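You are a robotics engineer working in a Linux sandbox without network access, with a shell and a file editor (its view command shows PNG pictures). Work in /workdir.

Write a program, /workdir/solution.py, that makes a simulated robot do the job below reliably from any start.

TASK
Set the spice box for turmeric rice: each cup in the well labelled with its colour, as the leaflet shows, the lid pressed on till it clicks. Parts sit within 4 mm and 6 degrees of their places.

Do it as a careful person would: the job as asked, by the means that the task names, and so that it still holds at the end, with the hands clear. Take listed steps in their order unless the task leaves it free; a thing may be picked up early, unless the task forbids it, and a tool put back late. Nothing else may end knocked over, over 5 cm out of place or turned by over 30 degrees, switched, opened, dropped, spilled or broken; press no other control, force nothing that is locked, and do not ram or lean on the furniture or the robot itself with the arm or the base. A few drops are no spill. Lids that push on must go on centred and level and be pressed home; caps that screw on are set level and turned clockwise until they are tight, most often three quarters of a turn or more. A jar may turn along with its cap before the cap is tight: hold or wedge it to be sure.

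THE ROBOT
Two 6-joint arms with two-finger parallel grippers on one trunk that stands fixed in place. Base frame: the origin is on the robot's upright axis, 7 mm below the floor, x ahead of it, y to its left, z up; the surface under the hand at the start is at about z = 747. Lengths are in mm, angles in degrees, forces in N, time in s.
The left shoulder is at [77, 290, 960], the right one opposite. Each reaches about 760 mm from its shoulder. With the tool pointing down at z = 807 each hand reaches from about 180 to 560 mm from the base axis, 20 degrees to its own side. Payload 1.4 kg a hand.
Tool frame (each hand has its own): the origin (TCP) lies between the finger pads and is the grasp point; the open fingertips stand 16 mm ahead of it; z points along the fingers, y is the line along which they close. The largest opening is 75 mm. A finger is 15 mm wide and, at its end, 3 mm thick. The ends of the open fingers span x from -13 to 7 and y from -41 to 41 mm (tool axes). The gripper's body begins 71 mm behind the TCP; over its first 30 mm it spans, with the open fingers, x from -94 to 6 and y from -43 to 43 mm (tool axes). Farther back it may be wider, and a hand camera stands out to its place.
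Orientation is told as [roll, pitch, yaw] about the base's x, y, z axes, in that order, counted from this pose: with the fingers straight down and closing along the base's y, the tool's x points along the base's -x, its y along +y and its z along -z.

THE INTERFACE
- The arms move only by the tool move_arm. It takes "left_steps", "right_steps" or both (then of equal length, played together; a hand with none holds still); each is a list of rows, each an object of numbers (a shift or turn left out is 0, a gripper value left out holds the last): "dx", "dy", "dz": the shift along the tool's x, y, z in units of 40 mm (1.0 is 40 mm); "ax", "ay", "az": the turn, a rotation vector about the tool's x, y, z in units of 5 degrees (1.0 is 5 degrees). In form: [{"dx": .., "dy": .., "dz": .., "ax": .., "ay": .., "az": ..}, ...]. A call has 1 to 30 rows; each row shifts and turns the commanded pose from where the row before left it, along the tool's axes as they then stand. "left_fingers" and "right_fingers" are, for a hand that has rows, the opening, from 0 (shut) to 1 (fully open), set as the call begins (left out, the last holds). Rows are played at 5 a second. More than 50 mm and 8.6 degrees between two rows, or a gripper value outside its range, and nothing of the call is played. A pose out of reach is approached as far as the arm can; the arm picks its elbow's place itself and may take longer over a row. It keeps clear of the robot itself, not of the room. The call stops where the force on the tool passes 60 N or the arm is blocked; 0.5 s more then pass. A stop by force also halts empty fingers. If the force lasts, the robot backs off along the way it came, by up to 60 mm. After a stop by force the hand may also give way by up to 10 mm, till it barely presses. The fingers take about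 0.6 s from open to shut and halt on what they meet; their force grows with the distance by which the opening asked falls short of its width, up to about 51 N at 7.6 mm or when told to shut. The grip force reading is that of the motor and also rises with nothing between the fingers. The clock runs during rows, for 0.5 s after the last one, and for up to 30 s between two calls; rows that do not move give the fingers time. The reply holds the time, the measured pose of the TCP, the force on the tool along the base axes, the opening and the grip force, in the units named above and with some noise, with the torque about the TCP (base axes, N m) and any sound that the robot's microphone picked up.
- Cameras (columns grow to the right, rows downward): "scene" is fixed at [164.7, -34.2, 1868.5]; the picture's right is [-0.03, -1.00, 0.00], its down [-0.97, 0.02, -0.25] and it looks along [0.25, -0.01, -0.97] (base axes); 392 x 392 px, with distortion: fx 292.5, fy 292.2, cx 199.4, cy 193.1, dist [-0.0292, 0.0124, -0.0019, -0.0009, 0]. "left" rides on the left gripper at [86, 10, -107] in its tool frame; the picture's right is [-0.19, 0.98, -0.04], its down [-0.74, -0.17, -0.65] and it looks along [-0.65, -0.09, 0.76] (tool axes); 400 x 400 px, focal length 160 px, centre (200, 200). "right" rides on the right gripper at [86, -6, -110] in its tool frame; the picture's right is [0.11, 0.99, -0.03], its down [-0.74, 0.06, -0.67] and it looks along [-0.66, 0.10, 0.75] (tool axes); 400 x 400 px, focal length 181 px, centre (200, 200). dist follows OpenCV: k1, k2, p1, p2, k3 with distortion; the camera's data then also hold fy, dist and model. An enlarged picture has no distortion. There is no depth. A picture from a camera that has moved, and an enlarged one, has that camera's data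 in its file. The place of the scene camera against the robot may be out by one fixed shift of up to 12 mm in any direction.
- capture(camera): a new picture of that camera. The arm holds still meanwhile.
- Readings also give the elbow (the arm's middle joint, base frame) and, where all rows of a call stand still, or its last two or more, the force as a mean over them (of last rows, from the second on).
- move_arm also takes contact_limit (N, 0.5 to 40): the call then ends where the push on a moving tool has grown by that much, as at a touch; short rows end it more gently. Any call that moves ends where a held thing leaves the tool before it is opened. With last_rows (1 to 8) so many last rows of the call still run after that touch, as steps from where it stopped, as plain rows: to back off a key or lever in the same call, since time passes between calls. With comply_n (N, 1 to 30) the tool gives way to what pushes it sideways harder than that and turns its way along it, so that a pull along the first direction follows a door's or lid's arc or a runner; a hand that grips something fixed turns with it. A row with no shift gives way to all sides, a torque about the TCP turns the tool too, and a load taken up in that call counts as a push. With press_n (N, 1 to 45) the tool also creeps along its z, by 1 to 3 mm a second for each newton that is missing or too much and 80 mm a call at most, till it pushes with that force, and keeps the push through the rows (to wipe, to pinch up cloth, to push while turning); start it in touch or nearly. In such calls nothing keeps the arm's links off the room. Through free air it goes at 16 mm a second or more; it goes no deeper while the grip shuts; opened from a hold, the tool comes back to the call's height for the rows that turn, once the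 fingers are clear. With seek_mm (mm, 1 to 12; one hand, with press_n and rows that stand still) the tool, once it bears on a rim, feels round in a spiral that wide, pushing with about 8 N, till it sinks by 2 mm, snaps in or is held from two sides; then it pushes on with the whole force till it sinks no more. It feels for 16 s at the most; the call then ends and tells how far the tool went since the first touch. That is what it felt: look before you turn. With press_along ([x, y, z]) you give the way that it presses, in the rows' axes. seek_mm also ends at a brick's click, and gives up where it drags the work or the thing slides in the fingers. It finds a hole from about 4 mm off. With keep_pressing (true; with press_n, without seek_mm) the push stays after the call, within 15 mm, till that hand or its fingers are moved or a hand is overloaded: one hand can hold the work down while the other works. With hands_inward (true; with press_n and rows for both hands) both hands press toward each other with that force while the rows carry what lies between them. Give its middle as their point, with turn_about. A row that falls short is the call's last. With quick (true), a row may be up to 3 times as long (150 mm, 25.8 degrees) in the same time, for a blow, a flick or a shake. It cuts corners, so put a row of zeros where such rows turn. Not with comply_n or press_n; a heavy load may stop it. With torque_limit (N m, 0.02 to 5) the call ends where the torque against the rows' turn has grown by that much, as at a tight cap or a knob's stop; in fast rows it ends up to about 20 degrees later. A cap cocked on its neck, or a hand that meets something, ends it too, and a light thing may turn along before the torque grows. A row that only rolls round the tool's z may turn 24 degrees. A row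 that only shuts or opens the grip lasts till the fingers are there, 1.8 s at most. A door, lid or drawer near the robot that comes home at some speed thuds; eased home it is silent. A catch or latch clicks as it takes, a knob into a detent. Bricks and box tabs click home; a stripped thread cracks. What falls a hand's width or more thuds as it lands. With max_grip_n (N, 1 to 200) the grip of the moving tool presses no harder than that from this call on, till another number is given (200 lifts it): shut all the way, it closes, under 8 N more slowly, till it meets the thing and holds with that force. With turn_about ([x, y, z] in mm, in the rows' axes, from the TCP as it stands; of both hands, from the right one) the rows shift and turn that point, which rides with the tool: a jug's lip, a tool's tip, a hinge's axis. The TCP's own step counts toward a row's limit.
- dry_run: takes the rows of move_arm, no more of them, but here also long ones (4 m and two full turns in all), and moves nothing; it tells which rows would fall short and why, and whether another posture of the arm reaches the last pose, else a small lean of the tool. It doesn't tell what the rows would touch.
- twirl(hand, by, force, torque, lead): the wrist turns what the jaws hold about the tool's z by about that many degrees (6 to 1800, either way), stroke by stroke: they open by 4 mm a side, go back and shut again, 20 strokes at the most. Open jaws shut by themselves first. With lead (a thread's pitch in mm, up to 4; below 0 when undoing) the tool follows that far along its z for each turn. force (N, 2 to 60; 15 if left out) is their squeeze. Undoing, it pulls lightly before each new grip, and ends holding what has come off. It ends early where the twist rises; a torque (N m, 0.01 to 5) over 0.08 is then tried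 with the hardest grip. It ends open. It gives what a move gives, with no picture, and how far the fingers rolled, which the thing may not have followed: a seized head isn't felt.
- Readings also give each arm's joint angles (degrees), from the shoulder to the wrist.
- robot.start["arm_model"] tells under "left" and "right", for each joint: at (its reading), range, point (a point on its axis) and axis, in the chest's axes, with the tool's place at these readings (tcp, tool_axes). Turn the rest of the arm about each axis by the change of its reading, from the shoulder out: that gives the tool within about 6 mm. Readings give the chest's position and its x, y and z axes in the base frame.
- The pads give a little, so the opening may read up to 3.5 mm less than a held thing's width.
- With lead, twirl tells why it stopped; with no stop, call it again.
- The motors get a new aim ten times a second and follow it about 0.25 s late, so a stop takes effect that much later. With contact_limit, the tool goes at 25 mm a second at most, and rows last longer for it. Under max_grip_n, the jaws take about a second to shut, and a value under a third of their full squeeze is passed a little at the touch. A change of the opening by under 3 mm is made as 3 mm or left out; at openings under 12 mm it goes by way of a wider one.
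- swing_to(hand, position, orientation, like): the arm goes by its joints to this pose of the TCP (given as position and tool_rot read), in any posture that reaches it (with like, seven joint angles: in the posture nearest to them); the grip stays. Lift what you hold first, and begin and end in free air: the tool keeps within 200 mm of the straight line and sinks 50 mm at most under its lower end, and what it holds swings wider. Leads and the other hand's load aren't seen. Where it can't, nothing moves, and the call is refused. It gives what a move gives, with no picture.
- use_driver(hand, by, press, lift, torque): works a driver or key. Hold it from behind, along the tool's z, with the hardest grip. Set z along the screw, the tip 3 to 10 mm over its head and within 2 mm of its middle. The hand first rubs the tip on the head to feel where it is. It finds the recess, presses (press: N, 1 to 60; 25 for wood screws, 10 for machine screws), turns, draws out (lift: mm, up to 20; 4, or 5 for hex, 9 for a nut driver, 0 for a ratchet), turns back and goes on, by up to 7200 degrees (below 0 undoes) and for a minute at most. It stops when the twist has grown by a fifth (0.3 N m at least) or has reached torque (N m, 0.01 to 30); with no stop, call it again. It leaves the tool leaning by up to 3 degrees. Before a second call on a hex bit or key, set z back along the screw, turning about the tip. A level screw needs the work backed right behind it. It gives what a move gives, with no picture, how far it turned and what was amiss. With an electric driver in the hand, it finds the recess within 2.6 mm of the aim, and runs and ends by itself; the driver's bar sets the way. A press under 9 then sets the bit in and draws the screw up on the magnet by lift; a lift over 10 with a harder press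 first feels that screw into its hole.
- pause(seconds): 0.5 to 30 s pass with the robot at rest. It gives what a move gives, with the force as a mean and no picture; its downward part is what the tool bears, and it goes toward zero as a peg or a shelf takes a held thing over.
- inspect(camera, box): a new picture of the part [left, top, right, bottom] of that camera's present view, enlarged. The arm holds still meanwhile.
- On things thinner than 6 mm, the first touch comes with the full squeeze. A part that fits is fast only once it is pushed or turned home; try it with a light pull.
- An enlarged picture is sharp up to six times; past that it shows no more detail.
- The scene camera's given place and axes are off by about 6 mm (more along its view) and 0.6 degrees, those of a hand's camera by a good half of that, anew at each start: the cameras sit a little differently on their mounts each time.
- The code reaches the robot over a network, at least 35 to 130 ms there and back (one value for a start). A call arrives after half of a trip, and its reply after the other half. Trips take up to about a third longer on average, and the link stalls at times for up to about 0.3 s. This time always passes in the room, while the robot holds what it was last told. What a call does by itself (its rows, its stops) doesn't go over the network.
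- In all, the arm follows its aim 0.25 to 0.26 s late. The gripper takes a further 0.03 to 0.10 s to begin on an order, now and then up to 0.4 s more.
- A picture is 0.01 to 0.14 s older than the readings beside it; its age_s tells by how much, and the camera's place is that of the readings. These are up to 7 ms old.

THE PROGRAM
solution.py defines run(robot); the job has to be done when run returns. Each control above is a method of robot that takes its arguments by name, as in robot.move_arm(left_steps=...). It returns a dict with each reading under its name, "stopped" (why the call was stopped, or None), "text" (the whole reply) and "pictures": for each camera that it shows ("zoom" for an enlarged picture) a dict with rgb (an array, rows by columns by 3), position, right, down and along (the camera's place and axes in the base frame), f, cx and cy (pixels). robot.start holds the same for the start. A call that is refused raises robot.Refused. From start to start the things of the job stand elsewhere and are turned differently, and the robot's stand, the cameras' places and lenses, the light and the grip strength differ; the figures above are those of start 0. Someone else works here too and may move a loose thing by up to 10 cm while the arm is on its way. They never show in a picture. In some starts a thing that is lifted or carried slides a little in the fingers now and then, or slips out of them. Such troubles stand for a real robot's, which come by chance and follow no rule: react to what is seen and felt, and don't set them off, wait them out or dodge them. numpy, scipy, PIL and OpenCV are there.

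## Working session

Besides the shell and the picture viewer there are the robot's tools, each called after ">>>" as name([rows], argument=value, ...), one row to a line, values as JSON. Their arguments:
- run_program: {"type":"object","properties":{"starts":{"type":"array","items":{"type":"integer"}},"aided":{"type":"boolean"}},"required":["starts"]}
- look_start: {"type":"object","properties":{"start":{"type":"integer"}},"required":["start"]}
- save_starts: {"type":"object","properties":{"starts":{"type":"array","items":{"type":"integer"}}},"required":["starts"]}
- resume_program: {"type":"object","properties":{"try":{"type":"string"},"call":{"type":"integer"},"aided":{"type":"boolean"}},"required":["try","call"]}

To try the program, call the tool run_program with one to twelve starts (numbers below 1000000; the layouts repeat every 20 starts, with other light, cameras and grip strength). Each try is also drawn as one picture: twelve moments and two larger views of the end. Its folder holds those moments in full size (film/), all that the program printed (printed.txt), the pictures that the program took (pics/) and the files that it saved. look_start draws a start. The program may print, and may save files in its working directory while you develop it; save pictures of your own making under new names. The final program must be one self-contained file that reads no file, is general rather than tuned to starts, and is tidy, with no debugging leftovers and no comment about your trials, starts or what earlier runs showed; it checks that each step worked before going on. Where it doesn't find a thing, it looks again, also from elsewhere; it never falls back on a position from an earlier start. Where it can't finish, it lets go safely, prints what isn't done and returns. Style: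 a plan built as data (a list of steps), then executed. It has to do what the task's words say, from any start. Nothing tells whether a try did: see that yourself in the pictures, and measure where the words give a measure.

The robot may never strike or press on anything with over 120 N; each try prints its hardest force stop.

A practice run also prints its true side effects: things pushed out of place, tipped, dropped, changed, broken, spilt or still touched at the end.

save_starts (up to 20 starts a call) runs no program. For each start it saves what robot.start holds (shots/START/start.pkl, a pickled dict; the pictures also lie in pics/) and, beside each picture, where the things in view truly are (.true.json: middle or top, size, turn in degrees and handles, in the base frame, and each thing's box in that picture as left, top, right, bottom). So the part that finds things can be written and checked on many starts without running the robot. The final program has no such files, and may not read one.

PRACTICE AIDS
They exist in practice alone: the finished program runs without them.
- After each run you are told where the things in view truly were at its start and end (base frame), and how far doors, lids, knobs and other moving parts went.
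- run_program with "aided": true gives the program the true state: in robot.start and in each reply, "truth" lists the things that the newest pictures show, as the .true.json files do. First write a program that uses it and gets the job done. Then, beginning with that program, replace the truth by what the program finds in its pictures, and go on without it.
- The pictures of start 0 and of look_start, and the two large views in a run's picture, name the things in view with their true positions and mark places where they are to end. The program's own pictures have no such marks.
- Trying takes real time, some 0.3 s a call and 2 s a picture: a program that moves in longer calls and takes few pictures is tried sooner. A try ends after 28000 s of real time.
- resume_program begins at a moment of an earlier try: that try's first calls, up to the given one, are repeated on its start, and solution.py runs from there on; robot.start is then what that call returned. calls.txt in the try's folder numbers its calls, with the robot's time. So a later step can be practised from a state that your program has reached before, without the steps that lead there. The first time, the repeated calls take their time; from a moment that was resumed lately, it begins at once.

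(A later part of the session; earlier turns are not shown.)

```bash
cd /workdir && ls && wc -l src/* && cat build.sh && cat src/a_head.py src/b_see.py
```

```text
__pycache__
build.sh
dev
mont.py
pics
runs
shots
solution.py
src
src_bak_0104a
src_bak_0104b
src_bak_0104c
start0
tab.py
  129 src/a_head.py
  506 src/b_see.py
  314 src/c_arm.py
  371 src/d_scene.py
  185 src/e_reach.py
  375 src/f_skills.py
   79 src/g_plan.py
 1959 total
#!/bin/bash
# build.sh [extra files appended]
cd /workdir; cat src/[a-z]_*.py > dev/sol.py; cat dev/sol.py "$@" > solution.py; python3 -m py_compile solution.py
"""Set the spice box: seven cups into their labelled wells, then the lid pressed on till it clicks.

The hand cameras do all the finding. Drawings of the parts are fitted to the edges in their
pictures, the box serves as a gauge for the arms' joint offsets, and every grasp and every
insertion is steered by where the parts are seen to be just then. Lengths are in mm.
"""
from collections import namedtuple
from functools import partial
from itertools import product

import cv2
import numpy as np
from scipy.optimize import least_squares, linear_sum_assignment
from scipy.spatial.transform import Rotation

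# The leaflet's panels 2 to 5.
LEAFLET = (("turmeric",), ("urad dal", "mustard seed"), ("curry leaf", "chilli powder"),
           ("cumin", "peanut"))
SPICES = [spice for panel in LEAFLET for spice in panel]

# Colours against a neutral surface beside them: log(red/green), log(green/blue), log(brightness).
LABEL_COLOURS = {
    "turmeric": (0.27, 1.5, 0.0), "urad dal": (0.0, 0.02, 0.3), "mustard seed": (0.05, 0.0, -1.2),
    "curry leaf": (-0.5, 0.57, -0.8), "chilli powder": (1.1, 0.15, -0.6),
    "cumin": (0.22, 0.36, -0.6), "peanut": (0.37, 0.13, -0.2)}
SPICE_COLOURS = {
    "turmeric": (0.34, 2.3, 0.0), "urad dal": (0.03, 0.05, 0.2), "mustard seed": (0.16, 0.02, -1.6),
    "curry leaf": (-0.7, 0.9, -0.9), "chilli powder": (1.4, 0.2, -0.6),
    "cumin": (0.3, 0.5, -0.8), "peanut": (0.46, 0.15, -0.3)}

# The parts' proportions, heights from each part's foot. Their common size is measured.
BOX_R, BOX_INNER_R, BOX_H, DECK_H, FLOOR_H = 103.0, 95.0, 50.0, 25.0, 12.0
WELL_R, WELL_PITCH, LABEL_R, LABEL_BORDER_R = 24.9, 63.6, 20.2, 23.8
CUP_R, CUP_INNER_R, CUP_H, CUP_BEVEL = 24.0, 22.8, 34.6, 2.5
LID_R, LID_INNER_R, LIP_H, LID_H, KNOB_R, KNOB_H = 103.0, 85.0, 5.5, 13.5, 15.0, 43.5
WELLS = np.array([[WELL_PITCH * np.cos(a), WELL_PITCH * np.sin(a), FLOOR_H]
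                  for a in np.radians(np.arange(0, 360, 60))] + [[0.0, 0.0, FLOOR_H]])
UP = np.array([0.0, 0.0, 1.0])
LID_SEAT = 46.5 * UP

FALLEN = 15.0  # degrees of lean from which a cup no longer stands
ROUGH_TABLE_Z = 745.0


class Trouble(Exception):
    """A step did not work out."""


# ---------------------------------------------------------------- poses (4 x 4 matrices)

def frame(position=(0, 0, 0), turn=(0, 0, 0)):
    """The pose at a position, turned by a rotation vector in radians."""
    pose = np.eye(4)
    pose[:3, :3] = Rotation.from_rotvec(turn).as_matrix()
    pose[:3, 3] = position
    return pose


def apply(pose, points):
    return np.asarray(points, float) @ pose[:3, :3].T + pose[:3, 3]


def inverse(pose):
    return np.linalg.inv(pose)


def shifted(pose, shift):
    moved = pose.copy()
    moved[..., :3, 3] += shift
    return moved


def at_position(pose, position):
    return shifted(pose, position - pose[:3, 3])


def at_height(pose, z):
    moved = pose.copy()
    moved[..., 2, 3] = z
    return moved


def turn_between(first, second):
    """The rotation vector, in base axes, that turns the first pose into the second."""
    return Rotation.from_matrix(second[:3, :3] @ first[:3, :3].T).as_rotvec()


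def lean_of(pose):
    """Degrees between a pose's z axis and the upright."""
    return np.degrees(np.arccos(np.clip(pose[..., 2, 2], -1, 1)))


def length(vectors):
    return np.linalg.norm(vectors, axis=-1)


def unit(vectors):
    return vectors / np.maximum(length(vectors), 1e-9)[..., None]


def level(heading):
    """The level unit vector with this heading in radians."""
    return np.stack([np.cos(heading), np.sin(heading), np.zeros_like(heading)], axis=-1)


def wrapped(angle):
    return (angle + np.pi) % (2 * np.pi) - np.pi


def on_level(eye, points, z):
    """Where the lines of sight to some points meet a height."""
    return eye + (points - eye) * (z - eye[2]) / (points[..., 2:] - eye[2])


def from_axes(position, x, z):
    pose = np.zeros(x.shape[:-1] + (4, 4))
    pose[..., :3, :3] = np.stack([x, np.cross(z, x), z], axis=-1)
    pose[..., :3, 3] = position
    pose[..., 3, 3] = 1
    return pose


def tool_pose(position, heading, tilt):
    """Tool poses with level jaws and the fingers tilted from straight down toward a heading."""
    heading, tilt = np.broadcast_arrays(np.asarray(heading, float), np.asarray(tilt, float))
    ahead, sin, cos = level(heading), np.sin(tilt)[..., None], np.cos(tilt)[..., None]
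    return from_axes(position, -cos * ahead - sin * UP, sin * ahead - cos * UP)


# ---------------------------------------------------------------- pictures

class View:
    """One picture of a hand camera, with the pose that the camera had."""

    def __init__(self, picture, camera, tool, opening):
        self.rgb = np.asarray(picture["rgb"], np.float32)
        self.size = self.rgb.shape[0]
        self.focal, self.centre = picture["f"], np.array([picture["cx"], picture["cy"]])
        self.camera, self.eye, self.tool, self.opening = camera, camera[:3, 3], tool, opening
        self.log = np.log(cv2.GaussianBlur(self.rgb, (0, 0), 0.7) + 12)
        self.open = np.ones(self.rgb.shape[:2], np.float32)
        for corners in gripper_hulls(opening):
            pixels = np.clip(self.project(apply(tool, corners)), -2e4, 2e4).astype(np.int32)
            cv2.fillConvexPoly(self.open, cv2.convexHull(pixels), 0)

    def local(self, points):
        local = (points - self.eye) @ self.camera[:3, :3]
        local[..., 2] = np.maximum(local[..., 2], 1.0)
        return local

    def project(self, points):
        local = self.local(points)
        return self.centre + self.focal * local[..., :2] / local[..., 2:]

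    def shows(self, points):
        """Which points lie in the picture and are not behind the hand's own gripper."""
        pixels = self.project(points)
        inside = ((pixels > 3) & (pixels < self.size - 3)).all(axis=-1)
        index = np.clip(pixels, 0, self.size - 1).astype(int)
        in_hand = (np.abs(apply(inverse(self.tool), points)) < (35, self.opening / 2 + 3, 30)).all(axis=-1)
        return inside & (in_hand | (self.open[index[..., 1], index[..., 0]] > 0))

    def colours(self, points, blur=1.0):
        """The colours at those of the points that are in the picture."""
        index = self.project(points)[self.shows(points)].astype(int)
        return cv2.GaussianBlur(self.rgb, (0, 0), blur)[index[:, 1], index[:, 0]]


def gripper_hulls(opening):
    """Corners, in the tool frame, of convex pieces that cover the fingers and the body."""
    sections = [(19, -5, 5), (-7, -22, 11), (-45, -55, 25), (-75, -94, 34)]
    hulls = [[(x, y, z) for x in (8, -94) for y in (-55, 55) for z in (-60, -150)]]
    for side in (-1, 1):
        for pair in zip(sections, sections[1:]):
            hulls.append([(x, side * (opening / 2 + y), z) for z, back, thickness in pair
                          for x in (8, back) for y in (-1, thickness)])
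    return hulls


def sample(image, pixels):
    grid = (pixels - 0.5).astype(np.float32)
    return cv2.remap(image, grid[..., 0], grid[..., 1], cv2.INTER_CUBIC,
                     borderMode=cv2.BORDER_REPLICATE)


def tint(colour, neutral):
    """A colour against a neutral one, in the terms of LABEL_COLOURS and SPICE_COLOURS."""
    red, green, blue = (colour / neutral) + 0.03
    return np.log([red / green, green / blue, (red + green + blue) / 3])


def mismatch(seen, palette):
    """How far a tint is from each spice's colour."""
    return length((seen - np.array([palette[spice] for spice in SPICES])) * (1.0, 0.7, 0.27))


# ---------------------------------------------------------------- drawings of the parts
# An edge sample is a row: point, tangent, outward direction, the weights of the log colour
# channels that rise outward across it (all zero: any change counts), and curvature.

ANY, TO_PALE, TO_WOOD = np.zeros(3), np.array([0.0, 0.3, 0.7]), np.array([1.5, -1.5, 0.0])
Tube = namedtuple("Tube", "pose inner outer bottom top")


def circle(centre, radius, count, rise=ANY):
    outward = level((np.arange(count) + 0.5) * 2 * np.pi / count)
    return np.hstack([centre + radius * outward, np.cross(UP, outward), outward,
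                      np.tile(np.r_[rise, 1 / radius], (count, 1))])


def disc(centre, radius):
    return np.vstack([circle(centre, radius * k / 6, 8 * k)[:, :3] for k in range(1, 7)])


def facing(edges, eye):
    return ((eye - edges[:, :3]) * edges[:, 6:9]).sum(axis=1) > 0


def near_side(edges, eye):
    return edges[facing(edges, eye)]


def far_side(edges, eye):
    return edges[~facing(edges, eye)]


def hidden(points, eye, tubes):
    """Which points have one of the tubes between them and the eye."""
    blocked = np.zeros(len(points), bool)
    for tube in tubes:
        into = inverse(tube.pose)
        start = apply(into, points)
        ray = apply(into, eye) - start
        rise = np.where(np.abs(ray[:, 2]) < 1e-6, 1e-6, ray[:, 2])
        ends = np.clip([(tube.bottom - start[:, 2]) / rise, (tube.top - start[:, 2]) / rise], 0, 1)
        first, last = ends.min(axis=0), ends.max(axis=0)
        nearest = -(start[:, :2] * ray[:, :2]).sum(axis=1) / (length(ray[:, :2]) ** 2 + 1e-9)
        radii = np.array([length(start[:, :2] + t[:, None] * ray[:, :2])
                          for t in (first, last, np.clip(nearest, first, last))])
        blocked |= (last > first) & (radii[2] < tube.outer) & (radii.max(axis=0) > tube.inner)
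    return blocked


def well_wall(well):
    return Tube(frame(well), WELL_R - 0.8, 1e4, 1.0, DECK_H - FLOOR_H)


BOX_WALL = Tube(frame(), BOX_INNER_R - 1.5, BOX_R, 0.0, BOX_H)


def shell_outline(eye):
    """The edges of the box that look the same however it is turned."""
    return np.vstack([far_side(circle((BOX_H - 0.8) * UP, BOX_R, 160, -TO_WOOD), eye),
                      near_side(circle(3.5 * UP, BOX_R, 120, -TO_WOOD), eye),
                      circle(BOX_H * UP, BOX_INNER_R, 160)])


def cup_middle(pose, size):
    return apply(pose, CUP_H / 2 * size * UP)


def turned_over(pose, size):
    return pose @ frame(CUP_H * size * UP, (np.pi, 0, 0))


def cup_tube(pose, size=1.0, less=0.0):
    if lean_of(pose) > FALLEN:
        radius = np.hypot(CUP_R, CUP_H / 2) * size
        return Tube(frame(cup_middle(pose, size)), -1e3, radius, -radius, radius)
    return Tube(pose, -1e3, CUP_R * size - less, min(less, 0.0), CUP_H * size - less)


def lid_tubes(pose, size):
    return [Tube(pose, LID_INNER_R * size - 1, LID_R * size + 1, 0.0, LID_H * size + 1),
            Tube(pose, -1e3, KNOB_R * size + 1, LIP_H * size, KNOB_H * size)]


def inside_outline(eye, feet):
    """The edges in the box: the rims of cups that stand at these feet, and the other wells."""
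    parts = [rim_outline(eye, foot) for foot in feet]
    for well in (well for well in WELLS if all(length(well - foot) > WELL_R for foot in feet)):
        label = np.vstack([circle(well, LABEL_R, 32, TO_PALE),
                           circle(well, LABEL_BORDER_R, 32, -TO_PALE)])
        border = np.tile(label[32:, :3], (2, 1))
        parts += [label[~hidden(border, eye, [well_wall(well)])],
                  circle(well + (DECK_H - FLOOR_H) * UP, WELL_R, 48)]
    edges = np.vstack(parts)
    cover = [BOX_WALL] + [cup_tube(frame(foot), less=0.1) for foot in feet]
    return edges[~hidden(edges[:, :3], eye, cover)]


def box_outline(eye, feet):
    return np.vstack([shell_outline(eye), inside_outline(eye, feet)])


def rim_outline(eye, foot):
    top = foot + CUP_H * UP
    return np.vstack([circle(top, CUP_INNER_R, 48, TO_PALE), far_side(circle(top, CUP_R, 24, -TO_PALE), eye)])


def cup_outline(eye):
    rim, sole = circle(CUP_H * UP, CUP_R, 72), circle(0 * UP, CUP_R - CUP_BEVEL, 72)
    if eye[2] > CUP_H:
        parts = [rim, circle(CUP_H * UP, CUP_INNER_R, 72, TO_PALE),
                 near_side(circle(CUP_BEVEL * UP, CUP_R, 60), eye)]
    else:
        heel = far_side(circle(1.5 * CUP_BEVEL * UP, CUP_R, 60), eye)
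        core = Tube(frame(), -1e3, CUP_R - CUP_BEVEL + 0.8, 0.0, CUP_H)
        parts = [near_side(rim, eye), heel[~hidden(heel[:, :3], eye, [core])],
                 sole if eye[2] < 0 else near_side(sole, eye)]
    spread = np.arccos(CUP_R / max(length(eye[:2]), CUP_R))
    for outward in level(np.arctan2(eye[1], eye[0]) + np.array([-spread, spread])):
        parts.append([np.r_[CUP_R * outward + z * UP, UP, outward, ANY, 0.0]
                      for z in np.linspace(3, CUP_H - 3, 8)])
    return np.vstack(parts)


def lid_outline(eye):
    return np.vstack([far_side(circle((LID_H - 0.8) * UP, LID_R, 160, -TO_WOOD), eye),
                      near_side(circle(LIP_H * UP, LID_R, 160, -TO_WOOD), eye),
                      circle(LID_H * UP, LID_INNER_R, 160, np.array([0.8, 0.0, 0.0]))])


# ---------------------------------------------------------------- fitting a drawing to pictures

Fit = namedtuple("Fit", "pose support count")
Edges = namedtuple("Edges", "points stretches normals rises")


class Drawing:
    """A part's outline at a given size, with the tubes that may hide some of it."""

    def __init__(self, outline, size, cover=()):
        self.outline, self.size, self.cover = outline, size, cover
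        self.spare_pixels, self.spare_mm = (0.8, 0.0) if outline is cup_outline else (1.3, 0.9)

    def edges(self, pose, view):
        """The edge samples that the view would show with the part at this pose."""
        rows = self.outline(apply(inverse(pose), view.eye) / self.size)
        points = apply(pose, rows[:, :3] * self.size)
        pixels = view.project(points)
        keep = view.shows(points) & ~hidden(points, view.eye, self.cover)
        rows, points, pixels = rows[keep], points[keep], pixels[keep]
        along, outward = (view.project(points + 0.1 * rows[:, k:k + 3] @ pose[:3, :3].T) - pixels
                          for k in (3, 6))
        normals = unit(along[:, ::-1] * (1, -1))
        normals *= np.where((normals * outward).sum(axis=1) < 0, -1, 1)[:, None]
        runs = (np.maximum(view.local(points)[:, 2:] / view.focal, 0.5) * np.arange(-4, 5))[..., None]
        arcs = runs * rows[:, None, 3:6] - runs ** 2 / 2 * rows[:, None, 12:] * rows[:, None, 6:9]
        return Edges(points, view.project(points[:, None] + arcs @ pose[:3, :3].T), normals, rows[:, 9:12])

    def agreement(self, pose, view, shifts=np.zeros((1, 2)), blur=1.0):
        """How well the picture's edges run along the outline, for each shift of it in the picture."""
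        edges = self.edges(pose, view)
        if len(edges.points) < 10:
            return np.zeros(len(shifts))
        image = cv2.GaussianBlur(view.log, (0, 0), blur)
        pixels, step = edges.stretches[:, 4:5] + shifts, blur * edges.normals[:, None]
        across, along = (sample(image, pixels + way) - sample(image, pixels - way)
                         for way in (step, step[..., ::-1] * (1, -1)))
        right_way = np.where(strength(across, edges.rises) > 0, 1.0, 0.3)
        across, along = length(across) ** 2, length(along) ** 2
        return (right_way * (across - along) / (across + along + 0.04 ** 2)).mean(axis=0)

    def slide(self, pose, view, reach):
        """The pose shifted across the line of sight, by up to reach, to where it fits best."""
        mm_per_pixel = max(view.local(pose[:3, 3])[2], 80) / view.focal
        step = max(1.0, reach / mm_per_pixel / 18)
        ticks = np.arange(-18, 19) * step
        shifts = np.stack(np.meshgrid(ticks, ticks), axis=-1).reshape(-1, 2)
        shifts = shifts[length(shifts) * mm_per_pixel <= reach]
        best = shifts[self.agreement(pose, view, shifts, max(1.0, 0.7 * step)).argmax()]
        return shifted(pose, view.camera[:3, :2] @ best * mm_per_pixel)

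    def matches(self, pose, view, slack):
        """Rows of point, pixels per mm across its edge, offset of the edge found, weight, spread."""
        edges = self.edges(pose, view)
        if not len(edges.points):
            return np.zeros((0, 9))
        local = view.local(edges.points)
        spread = np.clip(slack * view.focal / local[:, 2], 0.9, 14)
        ticks = np.arange(-2.5 * spread.max() - 1, 2.5 * spread.max() + 1.1, 0.5)
        across = edges.normals[:, None] * ticks[:, None]
        profiles = np.array([sample(view.log, edges.stretches[:, k, None] + across) for k in range(9)])
        changes = profiles[:, :, 2:] - profiles[:, :, :-2]
        slope = strength(changes.mean(axis=0), edges.rises)
        before, here, after, ticks = slope[:, :-2], slope[:, 1:-1], slope[:, 2:], ticks[2:-2]
        clarity = here / (0.6 * length(changes.std(axis=0))[:, 1:-1] + 0.003)
        weights = np.clip((clarity - 0.6) / 1.2, 0, 1) * ((here > before) & (here >= after))
        merit = weights * np.clip(here, 0.02, 0.15) ** 0.5 * np.exp(-0.5 * (ticks / spread[:, None]) ** 2)
        best = np.arange(len(merit)), merit.argmax(axis=1)
        bend = np.minimum(before[best] - 2 * here[best] + after[best], -1e-6)
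        offset = ticks[best[1]] + np.clip(0.25 * (before[best] - after[best]) / bend, -0.5, 0.5)
        weight = weights[best]
        sideways = -(edges.normals * local[:, :2]).sum(axis=1, keepdims=True) / local[:, 2:]
        gain = np.hstack([edges.normals, sideways]) * view.focal / local[:, 2:]
        return np.column_stack([edges.points, gain @ view.camera[:3, :3].T, offset, weight, spread])

    def fit(self, guess, view, slack=3.0, trust_mm=15.0, trust_deg=3.0):
        """The pose near the guess that lays the outline on the edges of the picture."""
        pose = guess
        prior = np.r_[np.ones(3) / trust_mm, np.ones(3) / np.radians(trust_deg)] ** 2
        for tolerance in np.r_[slack, np.geomspace(slack, 0.35, 8)]:
            found = self.matches(pose, view, tolerance)
            if len(found) < 20:
                return Fit(guess, 0.0, 0)
            gain, (offset, weight, spread) = found[:, 3:6], found[:, 6:].T
            jacobian = np.hstack([gain, np.cross(found[:, :3] - pose[:3, 3], gain)])
            strayed = np.r_[pose[:3, 3] - guess[:3, 3], turn_between(guess, pose)]
            step = np.zeros(6)
            for _ in range(5):
                say = weight ** 2 / (spread ** 2 + 4 * (offset - jacobian @ step) ** 2)
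                step = np.linalg.solve((jacobian.T * say) @ jacobian + np.diag(prior),
                                       jacobian.T @ (say * offset) - prior * strayed)
            pose = frame(pose[:3, 3] + step[:3], step[3:]) @ shifted(pose, -pose[:3, 3])
        on_edge = np.abs(offset) < np.maximum(self.spare_pixels * spread, self.spare_mm * length(gain))
        return Fit(pose, (on_edge * np.minimum(2 * weight, 1)).mean(), len(found))

    def locate(self, guess, view, reach, trust_deg=3.0, sunk=0):
        """The best fit of a part that may be up to reach away from the guess, or have sunk so far."""
        slid = self.slide(guess, view, reach)
        ray = slid[:3, 3] - view.eye
        on_its_level = shifted(slid, ray * (guess - slid)[2, 3] / ray[2])
        starts = [guess, slid] + [shifted(on_its_level, k * reach * unit(ray)) for k in (-0.4, 0, 0.4)]
        starts += [shifted(guess, -mm * UP) for mm in range(5, sunk + 1, 5)]
        return best_of(self.fit(start, view, 2.5, 15.0, trust_deg) for start in starts)


def strength(change, rises):
    signed = (change * rises[:, None]).sum(axis=-1)
    return np.where(rises.any(axis=1)[:, None], signed, 0.6 * length(change))


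def best_of(fits):
    return max(fits, key=lambda fit: fit.support, default=Fit(None, 0.0, 0))


# ---------------------------------------------------------------- searching a picture

def table_grid(z, cell):
    """Points that cover the working area at one height."""
    x, y = np.meshgrid(np.arange(200, 860, cell), np.arange(-760, 760, cell), indexing="ij")
    return np.stack([x, y, np.full(x.shape, z)], axis=-1).astype(float)


def hues_from_above(view, grid):
    """Hue at each grid point less the table's, which is the prevailing green, and where it shows."""
    pixels = view.project(grid)
    shown = view.shows(grid)
    log = np.log(np.maximum(sample(cv2.GaussianBlur(view.rgb, (0, 0), 1.2), pixels), 0) + 2)
    hue = log[..., :2] - log[..., 1:]
    if shown.sum() < 100:
        return hue, np.zeros_like(shown)
    greenest = hue[shown][hue[shown][:, 0] <= np.percentile(hue[shown][:, 0], 45)]
    return hue - np.median(greenest, axis=0), shown


def ring_kernel(inner, outer, cell):
    """A kernel that averages over a ring, and each of its cells' angle."""
    ticks = np.arange(-int(outer / cell) - 1, int(outer / cell) + 2) * cell
    x, y = np.meshgrid(ticks, ticks, indexing="ij")
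    ring = np.clip(np.minimum(np.hypot(x, y) - inner, outer - np.hypot(x, y)) / cell + 0.5, 0, 1)
    return (ring / ring.sum()).astype(np.float32), np.arctan2(y, x)


def correlate(image, kernel):
    return cv2.filter2D(image.astype(np.float32), -1, kernel.astype(np.float32),
                        borderType=cv2.BORDER_CONSTANT)


def peaks(score, grid, least, apart, most):
    """The best-scoring grid points, best first."""
    score, found = score.copy(), []
    while len(found) < most and score.max() > least:
        found.append(grid[np.unravel_index(score.argmax(), score.shape)])
        score[length(grid - found[-1]) < apart] = least
    return found


def wooden_rounds(view, z, hollow):
    """Likely middles of the lid (a wooden ring with table inside) or of the box (no table inside)."""
    grid = table_grid(z, 4)
    hue, shown = hues_from_above(view, grid)

    def share(mask, inner, outer):
        return correlate(mask, ring_kernel(inner, outer, 4)[0])

    scores = []
    for redder in (0.25, 0.36, 0.52):
        wood = np.clip(3 * (hue[..., 0] / redder - 0.85), 0, 1) * shown
        inside = ((length(hue) < 0.55 * redder) == hollow) * shown
        scores += [share(wood, 85 * k, 103 * k) * share(inside, 25 * k, 78 * k)
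                   * (1 - share(wood, 112 * k, 135 * k)) for k in (0.85, 0.95, 1.05, 1.15)]
    return peaks(np.max(scores, axis=0), grid, 0.3, 110, 2)


def edge_field(view, grid):
    """How the edges run at each grid point: cosine and sine of twice their angle, by their strength."""
    above = cv2.GaussianBlur(sample(view.log, view.project(grid)), (0, 0), 0.6)
    along_x, along_y = np.gradient(above, axis=(0, 1))
    weight = view.shows(grid) / ((along_x ** 2 + along_y ** 2).sum(axis=-1) + 0.004)
    return (along_x ** 2 - along_y ** 2).sum(axis=-1) * weight, 2 * (along_x * along_y).sum(axis=-1) * weight


def small_rounds(view, z, size):
    """Likely middles of cup rims: places ringed by edges that all face them."""
    cell = 1.25
    grid = table_grid(z, cell)
    straight, slanted = edge_field(view, grid)
    scores = []
    for radius in CUP_INNER_R * size * np.array([0.94, 1.0, 1.06]):
        ring, angle = ring_kernel(radius - 1.6, radius + 1.6, cell)
        scores.append(correlate(straight, ring * np.cos(2 * angle))
                      + correlate(slanted, ring * np.sin(2 * angle)))
    return peaks(np.max(scores, axis=0), grid, 0.33, 1.5 * CUP_R * size, 16)


def cup_shapes(view, place, size, known):
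    """Scores and poses of what may be a cup lying any way round, with its middle level with a place."""
    cell = 1.5
    grid = place + cell * np.mgrid[-60:61, -60:61, :1][..., 0].transpose(1, 2, 0)
    beyond = on_level(view.eye, grid, place[2] - 2 * CUP_H).reshape(-1, 3)
    rims = [tube._replace(inner=tube.outer - 5, bottom=tube.top - 3) for tube in known]
    fields = np.array(edge_field(view, grid)) * ~hidden(beyond, view.eye, rims).reshape(grid.shape[:2])
    found = []
    for lean in np.radians(np.arange(0, 181, 15)):
        for heading in np.linspace(0, 2 * np.pi, 1 + int(24 * np.sin(lean)), endpoint=False):
            pose = frame(place, lean * level(heading)) @ frame(-CUP_H / 2 * size * UP)
            rows = cup_outline(apply(inverse(pose), view.eye) / size)
            here, on = (on_level(view.eye, apply(pose, size * rows[:, :3] + mm * rows[:, 3:6]), place[2])
                        for mm in (0, 0.1))
            twice = 2 * np.arctan2((on - here)[:, 0], -(on - here)[:, 1])
            shares = length(on - here) / length(on - here).sum()
            cells = np.clip(np.round((here - place)[:, :2] / cell), -35, 35).astype(int) + 35
            score = 0
            for field, values in zip(fields, (np.cos(twice), np.sin(twice))):
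                kernel = np.zeros((71, 71))
                np.add.at(kernel, tuple(cells.T), values * shares)
                score = score + correlate(field, kernel)
            best = grid[np.unravel_index(score.argmax(), score.shape)]
            found.append((score.max(), shifted(pose, best - place)))
    return found


def bare_table(view, z, cell):
    """Which cells of the table's grid this view shows as bare table, and which it shows at all."""
    hue, shown = hues_from_above(view, table_grid(z, cell))
    return shown & (length(hue) < 0.15), shown


def fit_round(drawing, view, top_middle, height, turns=((0, 0, 0),)):
    """Fit a large round part from no more than a rough idea of where its top is."""
    guesses = [frame(view.eye + (top_middle - view.eye) * farther - height * drawing.size * UP, turn)
               for farther in (0.88, 0.96, 1.04, 1.13) for turn in turns]
    return best_of(drawing.fit(drawing.slide(guess, view, 45), view, 8, 40, 5) for guess in guesses)


def fit_unknown_box(view, top_middle, size, feet, cover):
    """Fit the box, however it is turned."""
    pose = fit_round(Drawing(shell_outline, size, cover), view, top_middle, BOX_H).pose
    inside, whole = (Drawing(partial(outline, feet=feet), size, cover)
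                     for outline in (inside_outline, box_outline))
    angles = np.radians(np.arange(0, 360 if len(feet) else 60, 2))
    turned = [pose @ frame(turn=angle * UP) for angle in angles]
    turned.sort(key=lambda guess: -inside.agreement(guess, view, blur=1.5)[0])
    return best_of(whole.fit(guess, view, 4) for guess in turned[:3])


def fit_fallen_cup(views, place, size, known, cover):
    """Fit a cup that lies any way round near a place, and is not a known one, to several views."""
    def fit_all(guess):
        fits = [drawing.fit(guess, view, 2.5, 6, 6) for view in views]
        return best_of(fits)._replace(support=np.mean([fit.support * min(fit.count / 70, 1) for fit in fits]))

    def shown(end, view):
        return len(mouth_points(view, end, size, drawing.cover)) * unit(view.eye - end[:3, 3]) @ end[:3, 2]

    drawing, guesses = Drawing(cup_outline, size, known + cover), []
    for view in views:
        shapes = [shape for z in (22, 44, 66) for shape in cup_shapes(view, place + z * UP, size, known)]
        shapes.sort(key=lambda shape: -shape[0])
        guesses += [drawing.fit(pose, view, 2.5, 15, 20).pose for _, pose in shapes[:16]]
    fit = best_of(fit_all(guess) for guess in guesses if distance_from(cup_middle(guess, size), known) > 5)
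    if fit.pose is None:
        return fit
    end, view = max(product((fit.pose, turned_over(fit.pose, size)), views), key=lambda pair: shown(*pair))
    return fit._replace(pose=fit_all(end if shows_spice(view, end, size, drawing.cover)
                                     else turned_over(end, size)).pose)


# ---------------------------------------------------------------- telling the spices apart

def label_tints(view, box, size):
    """The tint of each well's label against the labels' white borders."""
    eye = apply(inverse(box), view.eye) / size
    faces, borders = [], []
    for well in WELLS:
        for points, into in ((disc(well, LABEL_R - 2), faces),
                             (circle(well, LABEL_R + 1.8, 48)[:, :3], borders)):
            points = points[~hidden(points, eye, [well_wall(well), BOX_WALL])]
            into.append(view.colours(apply(box, points * size), 0.5))
    if min(len(face) for face in faces) < 15:
        return None
    white = np.vstack(borders).mean(axis=0)
    return [tint(np.median(face, axis=0), white) for face in faces]


def mouth_points(view, cup, size, cover):
    points = apply(cup, size * disc((CUP_H - 2) * UP, 0.7 * CUP_R))
    return points[view.shows(points) & ~hidden(points, view.eye, cover)]


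def shows_spice(view, cup, size, cover):
    """Whether a cup's mouth looks grainy or strongly coloured, which a steel foot does not."""
    mouth, pixels_per_mm = mouth_points(view, cup, size, cover), view.focal / view.local(cup[:3, 3])[2]
    if len(mouth) < 20:
        return False
    fine, coarse = (view.colours(mouth, mm * pixels_per_mm) + 4 for mm in (0.35, 1.3))
    grain = np.median(np.abs(np.log(fine.sum(axis=1) / coarse.sum(axis=1))))
    return grain > 0.03 or length(tint(np.median(fine, axis=0), 1)[:2]) > 0.8


def spice_tint(view, cup, size, cover):
    """The tint of what is in a cup against the cup's steel."""
    eye = apply(inverse(cup), view.eye) / size
    wall = apply(cup, size * np.vstack([near_side(circle(z * UP, CUP_R, 48), eye)[:, :3]
                                        for z in CUP_H - np.array([2, 5, 8, 11])]))
    rim = apply(cup, size * circle(CUP_H * UP, CUP_R - 0.5, 24)[:, :3])
    spice = view.colours(mouth_points(view, cup, size, ()))
    steel = view.colours(np.vstack([wall[~hidden(wall, view.eye, cover)], rim]))
    if len(spice) < 40 or len(steel) < 10 or not shows_spice(view, cup, size, ()):
        return None
    return tint(spice.mean(axis=0), np.maximum(np.median(steel, axis=0), 1))
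```

```bash
cd /workdir && cat src/c_arm.py
```

```text
# ---------------------------------------------------------------- the arms
# Joints, in radians: swing, shoulder (from upright), elbow (from straight), wrist pitch, wrist
# yaw and roll.

SHOULDER_OUT, UPPER_ARM, FOREARM, WRIST, HAND, CRANK = 20.0, 264.0, 252.3, 74.0, 166.3, 44.0
JOINT_MIN = np.radians([-100, -80, 12, -70, -80, -115])
JOINT_MAX = np.radians([100, 112, 150, 99.5, 80, 115])
JOINT_FRICTION = np.radians([0.03, 0.2, 0.05, 0.1, 0.06, 0.05])  # how far a joint trails its aim
JOINT_STIFFNESS = np.array([80e3, 80e3, 80e3, 10e3, 10e3, 10e3])  # N mm per radian
TURN_WEIGHTS = np.array([1, 1, 1, 60, 60, 60])  # weighs mm of shift against radians of turn
CROSSBAR_X, CROSSBAR_Z = 177.0, 872.0  # front and top of the bar that carries the arms
FULL_OPENING = 75.0


def forward(joints):
    """The tool's pose, from the shoulder's axis, at these joint angles."""
    swing, shoulder, elbow, pitch, yaw, roll = joints
    out, side = level(swing), level(swing + np.pi / 2)
    upper, fore, wrist = (np.sin(a) * out + np.cos(a) * UP
                          for a in np.cumsum([shoulder, elbow, pitch]))
    z, normal = np.cos(yaw) * wrist + np.sin(yaw) * side, np.cross(side, wrist)
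    x = np.cos(roll) * normal + np.sin(roll) * np.cross(z, normal)
    return from_axes(SHOULDER_OUT * out + UPPER_ARM * upper + FOREARM * fore + WRIST * wrist
                     + HAND * z + CRANK * x, x, z)


def backward(poses):
    """The joint angles for tool poses from the shoulder's axis; out of reach the elbow is straight."""
    x, z = poses[..., :3, 0], poses[..., :3, 2]
    hand = poses[..., :3, 3] - HAND * z - CRANK * x
    swing = np.arctan2(hand[..., 1], hand[..., 0])
    out, side = level(swing), level(swing + np.pi / 2)
    yaw = np.arcsin(np.clip((z * side).sum(axis=-1), -1, 1))
    slope = np.arctan2((z * out).sum(axis=-1), z[..., 2]) % (2 * np.pi)
    normal = np.cos(slope)[..., None] * out - np.sin(slope)[..., None] * UP
    roll = np.arctan2((np.cross(normal, x) * z).sum(axis=-1), (normal * x).sum(axis=-1))
    ahead = length(hand[..., :2]) - WRIST * np.sin(slope) - SHOULDER_OUT
    above = hand[..., 2] - WRIST * np.cos(slope)
    elbow = np.arccos(np.clip((ahead ** 2 + above ** 2 - UPPER_ARM ** 2 - FOREARM ** 2)
                              / (2 * UPPER_ARM * FOREARM), -1, 1))
    shoulder = np.arctan2(ahead, above) - np.arctan2(FOREARM * np.sin(elbow),
                                                     UPPER_ARM + FOREARM * np.cos(elbow))
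    return np.stack([swing, shoulder, elbow, slope - shoulder - elbow, yaw, roll], axis=-1)


def row_between(first, second):
    step = inverse(first) @ second
    values = np.r_[step[:3, 3] / 40, np.degrees(turn_between(np.eye(4), step)) / 5]
    return dict(zip(("dx", "dy", "dz", "ax", "ay", "az"), map(float, values)))


def close_by(first, second):
    return length((second - first)[:3, 3]) < 6 and np.degrees(length(turn_between(first, second))) < 2.5


class Arm:
    """One arm with its camera. Poses are true ones: the readings with the joint offsets added."""

    def __init__(self, robot, name):
        self.robot, self.name = robot, name
        axis = robot.start["arm_model"][name]["point"][0]
        self.base = np.array([axis[0], axis[1], 0.0]) + robot.start["chest position"]
        self.outward = np.sign(axis[1])
        self.offsets = np.zeros(6)      # true joint angles less those read
        self.mount_error = np.eye(4)    # true camera pose from the one given
        self.trim = np.zeros(6)         # what the aim needs on top of a goal to get there
        self.strain = np.zeros(6)       # what it needs on top of that to push
        self.drift = np.zeros(6)        # the way each joint last went
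        self.heard = ""
        self.held = None                # pose of what the hand holds, in the tool frame
        self.read(robot.start)
        self.aim = self.motor_pose      # the commanded pose
        self.goal = self.joints         # the joint readings last asked for
        self.mount = inverse(self.motor_pose) @ given_pose(robot.start["pictures"][name])

    def read(self, reply):
        turn = Rotation.from_euler("xyz", reply[self.name + "_tool_rot"], degrees=True)
        self.motor_pose = frame(reply[self.name + "_position"], turn.as_rotvec()) @ frame(turn=(0, np.pi, 0))
        self.joints = backward(shifted(self.motor_pose, -self.base))
        self.opening = reply[self.name + "_width"]
        self.force = np.array(reply[self.name + "_contact_force"])
        self.heard += " ".join(line for line in reply["text"].splitlines() if line.startswith("heard"))

    def pose_at(self, joints):
        return shifted(forward(joints + self.offsets), self.base)

    def joints_for(self, poses):
        return backward(shifted(poses, -self.base)) - self.offsets

    @property
    def pose(self):
        return self.pose_at(self.joints)

    @property
    def target(self):
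        return self.pose_at(self.goal)

    def heading_to(self, point):
        return np.arctan2(point[1] - self.base[1], point[0] - self.base[0])

    def distance_to(self, points):
        return length(points[..., :2] - self.base[:2])

    def leeway(self, poses):
        """Degrees to the nearest joint limit at each pose; below zero it is out of reach."""
        joints = self.joints_for(poses)
        elbow = joints[..., 2] + self.offsets[2] - JOINT_MIN[2]
        angle = np.minimum(np.minimum(joints - JOINT_MIN, JOINT_MAX - joints).min(axis=-1), elbow)
        corners = [(x, y, -70, 1) for x in (6, -94) for y in (-62, 62)] + [self.mount[:, 3] + (23, 0, 0, 0)]
        corners = poses @ np.transpose(corners)
        clear = ((corners[..., 0, :] > CROSSBAR_X) | (corners[..., 2, :] > CROSSBAR_Z)).all(axis=-1)
        return np.where(clear, np.degrees(angle), -1.0)

    def levers(self, point):
        """For each joint, how a radian of it shifts a point that rides with the tool, and turns it."""
        pose = self.pose
        nudged = [self.pose_at(self.joints + nudge) for nudge in 1e-4 * np.eye(6)]
        return 1e4 * np.array([np.r_[apply(after @ inverse(pose), point) - point, turn_between(pose, after)]
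                               for after in nudged])

    def bearing(self):
        """The force with which the hand leans on something below it, judged by how it trails its goal."""
        softness = (self.levers(self.pose[:3, 3])[:, 2] ** 2 / JOINT_STIFFNESS).sum()
        return ((self.pose - self.target)[2, 3] - 3.0) / softness

    def joint_step(self, joints, pose):
        """The change of these joint readings that leads to a pose.

        For a pose close by it is damped, so that no joints work against each other: with the arm
        stretched, the hand would jerk when one of them sticks.
        """
        start = self.pose_at(joints)
        if not close_by(start, pose):
            return self.joints_for(pose) - joints
        levers = self.levers(self.pose[:3, 3]) * TURN_WEIGHTS
        error = np.r_[(pose - start)[:3, 3], turn_between(start, pose)] * TURN_WEIGHTS
        return np.linalg.solve(levers @ levers.T + np.diag((0.2 * length(levers)) ** 2), levers @ error)

    # -- moving

    def path(self, end, stride):
        """Joint readings along an arc round the shoulder, drawn in wherever it is out of reach."""
        start = self.target
        if close_by(start, end):
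            return [self.goal + self.joint_step(self.goal, end)]
        first, last = self.heading_to(start[:3, 3]), self.heading_to(end[:3, 3])
        near, far = (frame(turn=-a * UP) @ shifted(pose, -self.base)
                     for a, pose in ((first, start), (last, end)))
        turn = turn_between(near, far)
        degrees = np.degrees(length(turn) + abs(last - first))
        count = int(np.ceil(max(length(end[:3, 3] - start[:3, 3]) / stride, degrees / 5, 1)))
        path = []
        for share in (1 - np.cos(np.pi * np.arange(1, count + 1) / count)) / 2:
            heading = first + share * (last - first)
            between = frame(near[:3, 3] + share * (far - near)[:3, 3], share * turn) @ shifted(near, -near[:3, 3])
            pose = frame(self.base, heading * UP) @ between
            options = shifted(np.tile(pose, (60, 1, 1)), -2.0 * np.arange(60)[:, None] * level(heading))
            within = self.joints_for(options[np.argmax(self.leeway(options) >= 0)])
            path.append(np.clip(within, JOINT_MIN, JOINT_MAX))
        return path

    def head_on(self, change):
        self.drift = np.where(np.abs(change) > 3e-4, np.sign(change), self.drift)

    def play(self, path, rest=1, opening=None, **options):
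        """Send the arm through these joint readings; then it stands still for some rows."""
        rows = []
        for joints in path:
            self.head_on(joints - self.goal)
            aim = shifted(forward(joints + self.trim + self.strain + JOINT_FRICTION * self.drift), self.base)
            shift, turn = aim[:3, 3] - self.aim[:3, 3], turn_between(self.aim, aim)
            pieces = int(max(length(shift) / 48, np.degrees(length(turn)) / 8.3)) + 1
            for _ in range(pieces):
                after = frame(self.aim[:3, 3] + shift / pieces, turn / pieces) @ shifted(self.aim, -self.aim[:3, 3])
                rows.append(row_between(self.aim, after))
                self.aim = after
            self.goal = joints
        rows += [{"dx": 0.0}] * rest
        if opening is not None:
            options[self.name + "_fingers"] = float(np.clip(opening / FULL_OPENING, 0, 1))
        for first in range(0, len(rows), 30):
            try:
                reply = self.robot.move_arm(**{self.name + "_steps": rows[first:first + 30]}, **options)
                self.read(reply)
                halt = reply["stopped"] or ("short" in reply["text"] and "out of reach")
            except self.robot.Refused as refusal:
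                halt = refusal
            if halt:
                self.aim, self.goal = self.motor_pose, self.joints
                self.trim = self.strain = np.zeros(6)
                raise Trouble(f"the {self.name} arm was stopped: {halt}")

    def move(self, pose, stride=28.0, rest=1, opening=None):
        self.play(self.path(pose, stride), rest, opening)

    def learn(self, most=0.1):
        """Take up what the soft joints have left undone of the last move."""
        change = 0.8 * self.joint_step(self.joints, self.target)
        self.head_on(change)
        self.trim = np.clip(self.trim + change, -most, most)

    def push(self, force, point=None):
        """Lean with a force at a point, by aiming each joint as far beyond as its spring needs."""
        self.goal, self.drift = self.goal + self.joint_step(self.goal, self.pose), np.zeros(6)
        self.strain = self.levers(self.pose[:3, 3] if point is None else point)[:, :3] @ force / JOINT_STIFFNESS
        self.play([self.goal], rest=2)

    def relax(self):
        """Ask for no more than to stay where the hand is."""
        self.push(np.zeros(3))

    def settle(self, pose, within=1.0, stride=15.0, tries=5):
        """Move to a pose in free air and correct until the readings are there."""
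        for _ in range(tries):
            self.move(pose, stride)
            if length((self.pose - pose)[:3, 3] * (1, 1, 0.4)) < within:
                return
            self.learn()

    def rise_to(self, z, stride=15.0):
        if self.target[2, 3] < z - 1:
            self.move(at_height(self.target, z), stride, rest=0)

    def travel(self, pose, safe_z, opening=None):
        """Go up to a safe height, over, and down to the pose."""
        self.rise_to(safe_z)
        self.move(at_height(pose, max(pose[2, 3], safe_z)), opening=opening)
        if pose[2, 3] < safe_z:
            self.move(pose, 15.0)

    def park(self, safe_z):
        heading = self.outward * np.radians(25)
        home = tool_pose(self.base + 240 * level(heading) + 20 * UP, heading, np.radians(5))
        if length((self.target - home)[:3, 3]) > 5:
            self.travel(home, safe_z)

    def open_to(self, opening):
        self.play([], 3, opening)

    def shut(self, newtons):
        self.play([], 2, 0.0, max_grip_n=newtons)

    # -- looking

    def look(self, foot=None, radius=None, height=None):
        """A picture of this hand's camera: all of its view, or enlarged round an upright cylinder."""
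        whole = self.robot.start["pictures"][self.name]
        size = whole["rgb"].shape[0]
        half = size / 2
        if foot is not None:
            rims = np.vstack([circle(foot + z * UP, radius, 16)[:, :3] for z in (0, height)])
            rims = apply(inverse(self.pose @ self.mount @ self.mount_error), rims)
            pixels = (whole["cx"], whole["cy"]) + whole["f"] * rims[:, :2] / np.maximum(rims[:, 2:], 1)
            low, high = np.clip([pixels.min(axis=0), pixels.max(axis=0)], 0, size)
            half = int(max((high - low).max() / 2, size / 11))
        if half > 0.45 * size:
            picture = self.robot.capture(camera=self.name)["pictures"][self.name]
        else:
            column, row = (int(v) for v in np.clip((low + high) / 2, half, size - half))
            box = [column - half, row - half, column + half, row + half]
            picture = self.robot.inspect(camera=self.name, box=box)["pictures"]["zoom"]
        self.joints = backward(shifted(given_pose(picture) @ inverse(self.mount), -self.base))
        return View(picture, self.pose @ self.mount @ self.mount_error, self.pose, self.opening)

    def viewpoint(self, point, distance, slant, turn, safe_z):
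        """The reachable pose nearest to a wished view of a point: from that far, slanted that many
        degrees from overhead, and from that many degrees round it."""
        slants = np.arange(15, 63, 3) if self.held is None else 196 - lean_of(self.target)
        far, slants, turns = np.meshgrid(distance + np.arange(-100, 260, 20), slants,
                                         turn * np.linspace(0, 1, 6))
        headings = self.heading_to(point) + np.radians(turns)
        sight = tool_pose(point, headings, np.radians(slants))[..., :3, 2]
        poses = tool_pose(point - far[..., None] * sight, headings, np.radians(slants - 16))
        poses = shifted(poses, -poses[..., :3, :3] @ self.mount[:3, 3])
        usable = (self.leeway(poses) > 8) & (poses[..., 2, 3] >= safe_z) & (poses[..., 0, 3] > 250)
        cost = np.abs(slants - slant) + 0.4 * np.abs(turns - turn) + 0.1 * np.abs(far - distance) + 1e3 * ~usable
        return poses[np.unravel_index(cost.argmin(), cost.shape)] if usable.any() else None


def given_pose(picture):
    axes = np.column_stack([picture["right"], picture["down"], picture["along"]])
    return frame(picture["position"], Rotation.from_matrix(axes).as_rotvec())


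Sighting = namedtuple("Sighting", "arm joints box size")  # box: its pose from the camera at that size


def calibrate(arms, sightings, box, size, size_spread):
    """Find the joint offsets and camera mounts under which all sightings show one level box.

    Sets them in the arms; returns the box's pose, the parts' size and the worst misfit in mm.
    """
    spread = np.r_[np.radians([1, 1, 1, 3, 3, 3]), 2.0, 2.0, 2.5, np.radians([0.3, 0.3, 0.3])]
    heading = np.arctan2(box[1, 0], box[0, 0])

    def unpack(values):
        for arm, own in zip(arms, values[5:].reshape(len(arms), 12) * spread):
            arm.offsets, arm.mount_error = own[:6], frame(own[6:9], own[9:])
        return (frame(box[:3, 3] + values[:3], (heading + np.radians(values[3])) * UP),
                size * (1 + size_spread * values[4]))

    def misfits(values):
        pose, true_size = unpack(values)
        rows = []
        for arm, joints, seen, assumed in sightings:
            seen = shifted(seen, seen[:3, 3] * (true_size / assumed - 1))
            seen = arm.pose_at(joints) @ arm.mount @ arm.mount_error @ seen
            rows.append(np.r_[(seen - pose)[:3, 3], 4 * np.degrees(turn_between(pose, seen))])
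        return np.array(rows)

    values = least_squares(lambda v: np.r_[misfits(v).ravel() / 0.8, v[4:]], np.zeros(5 + 12 * len(arms))).x
    return *unpack(values), np.abs(misfits(values)).max()
```

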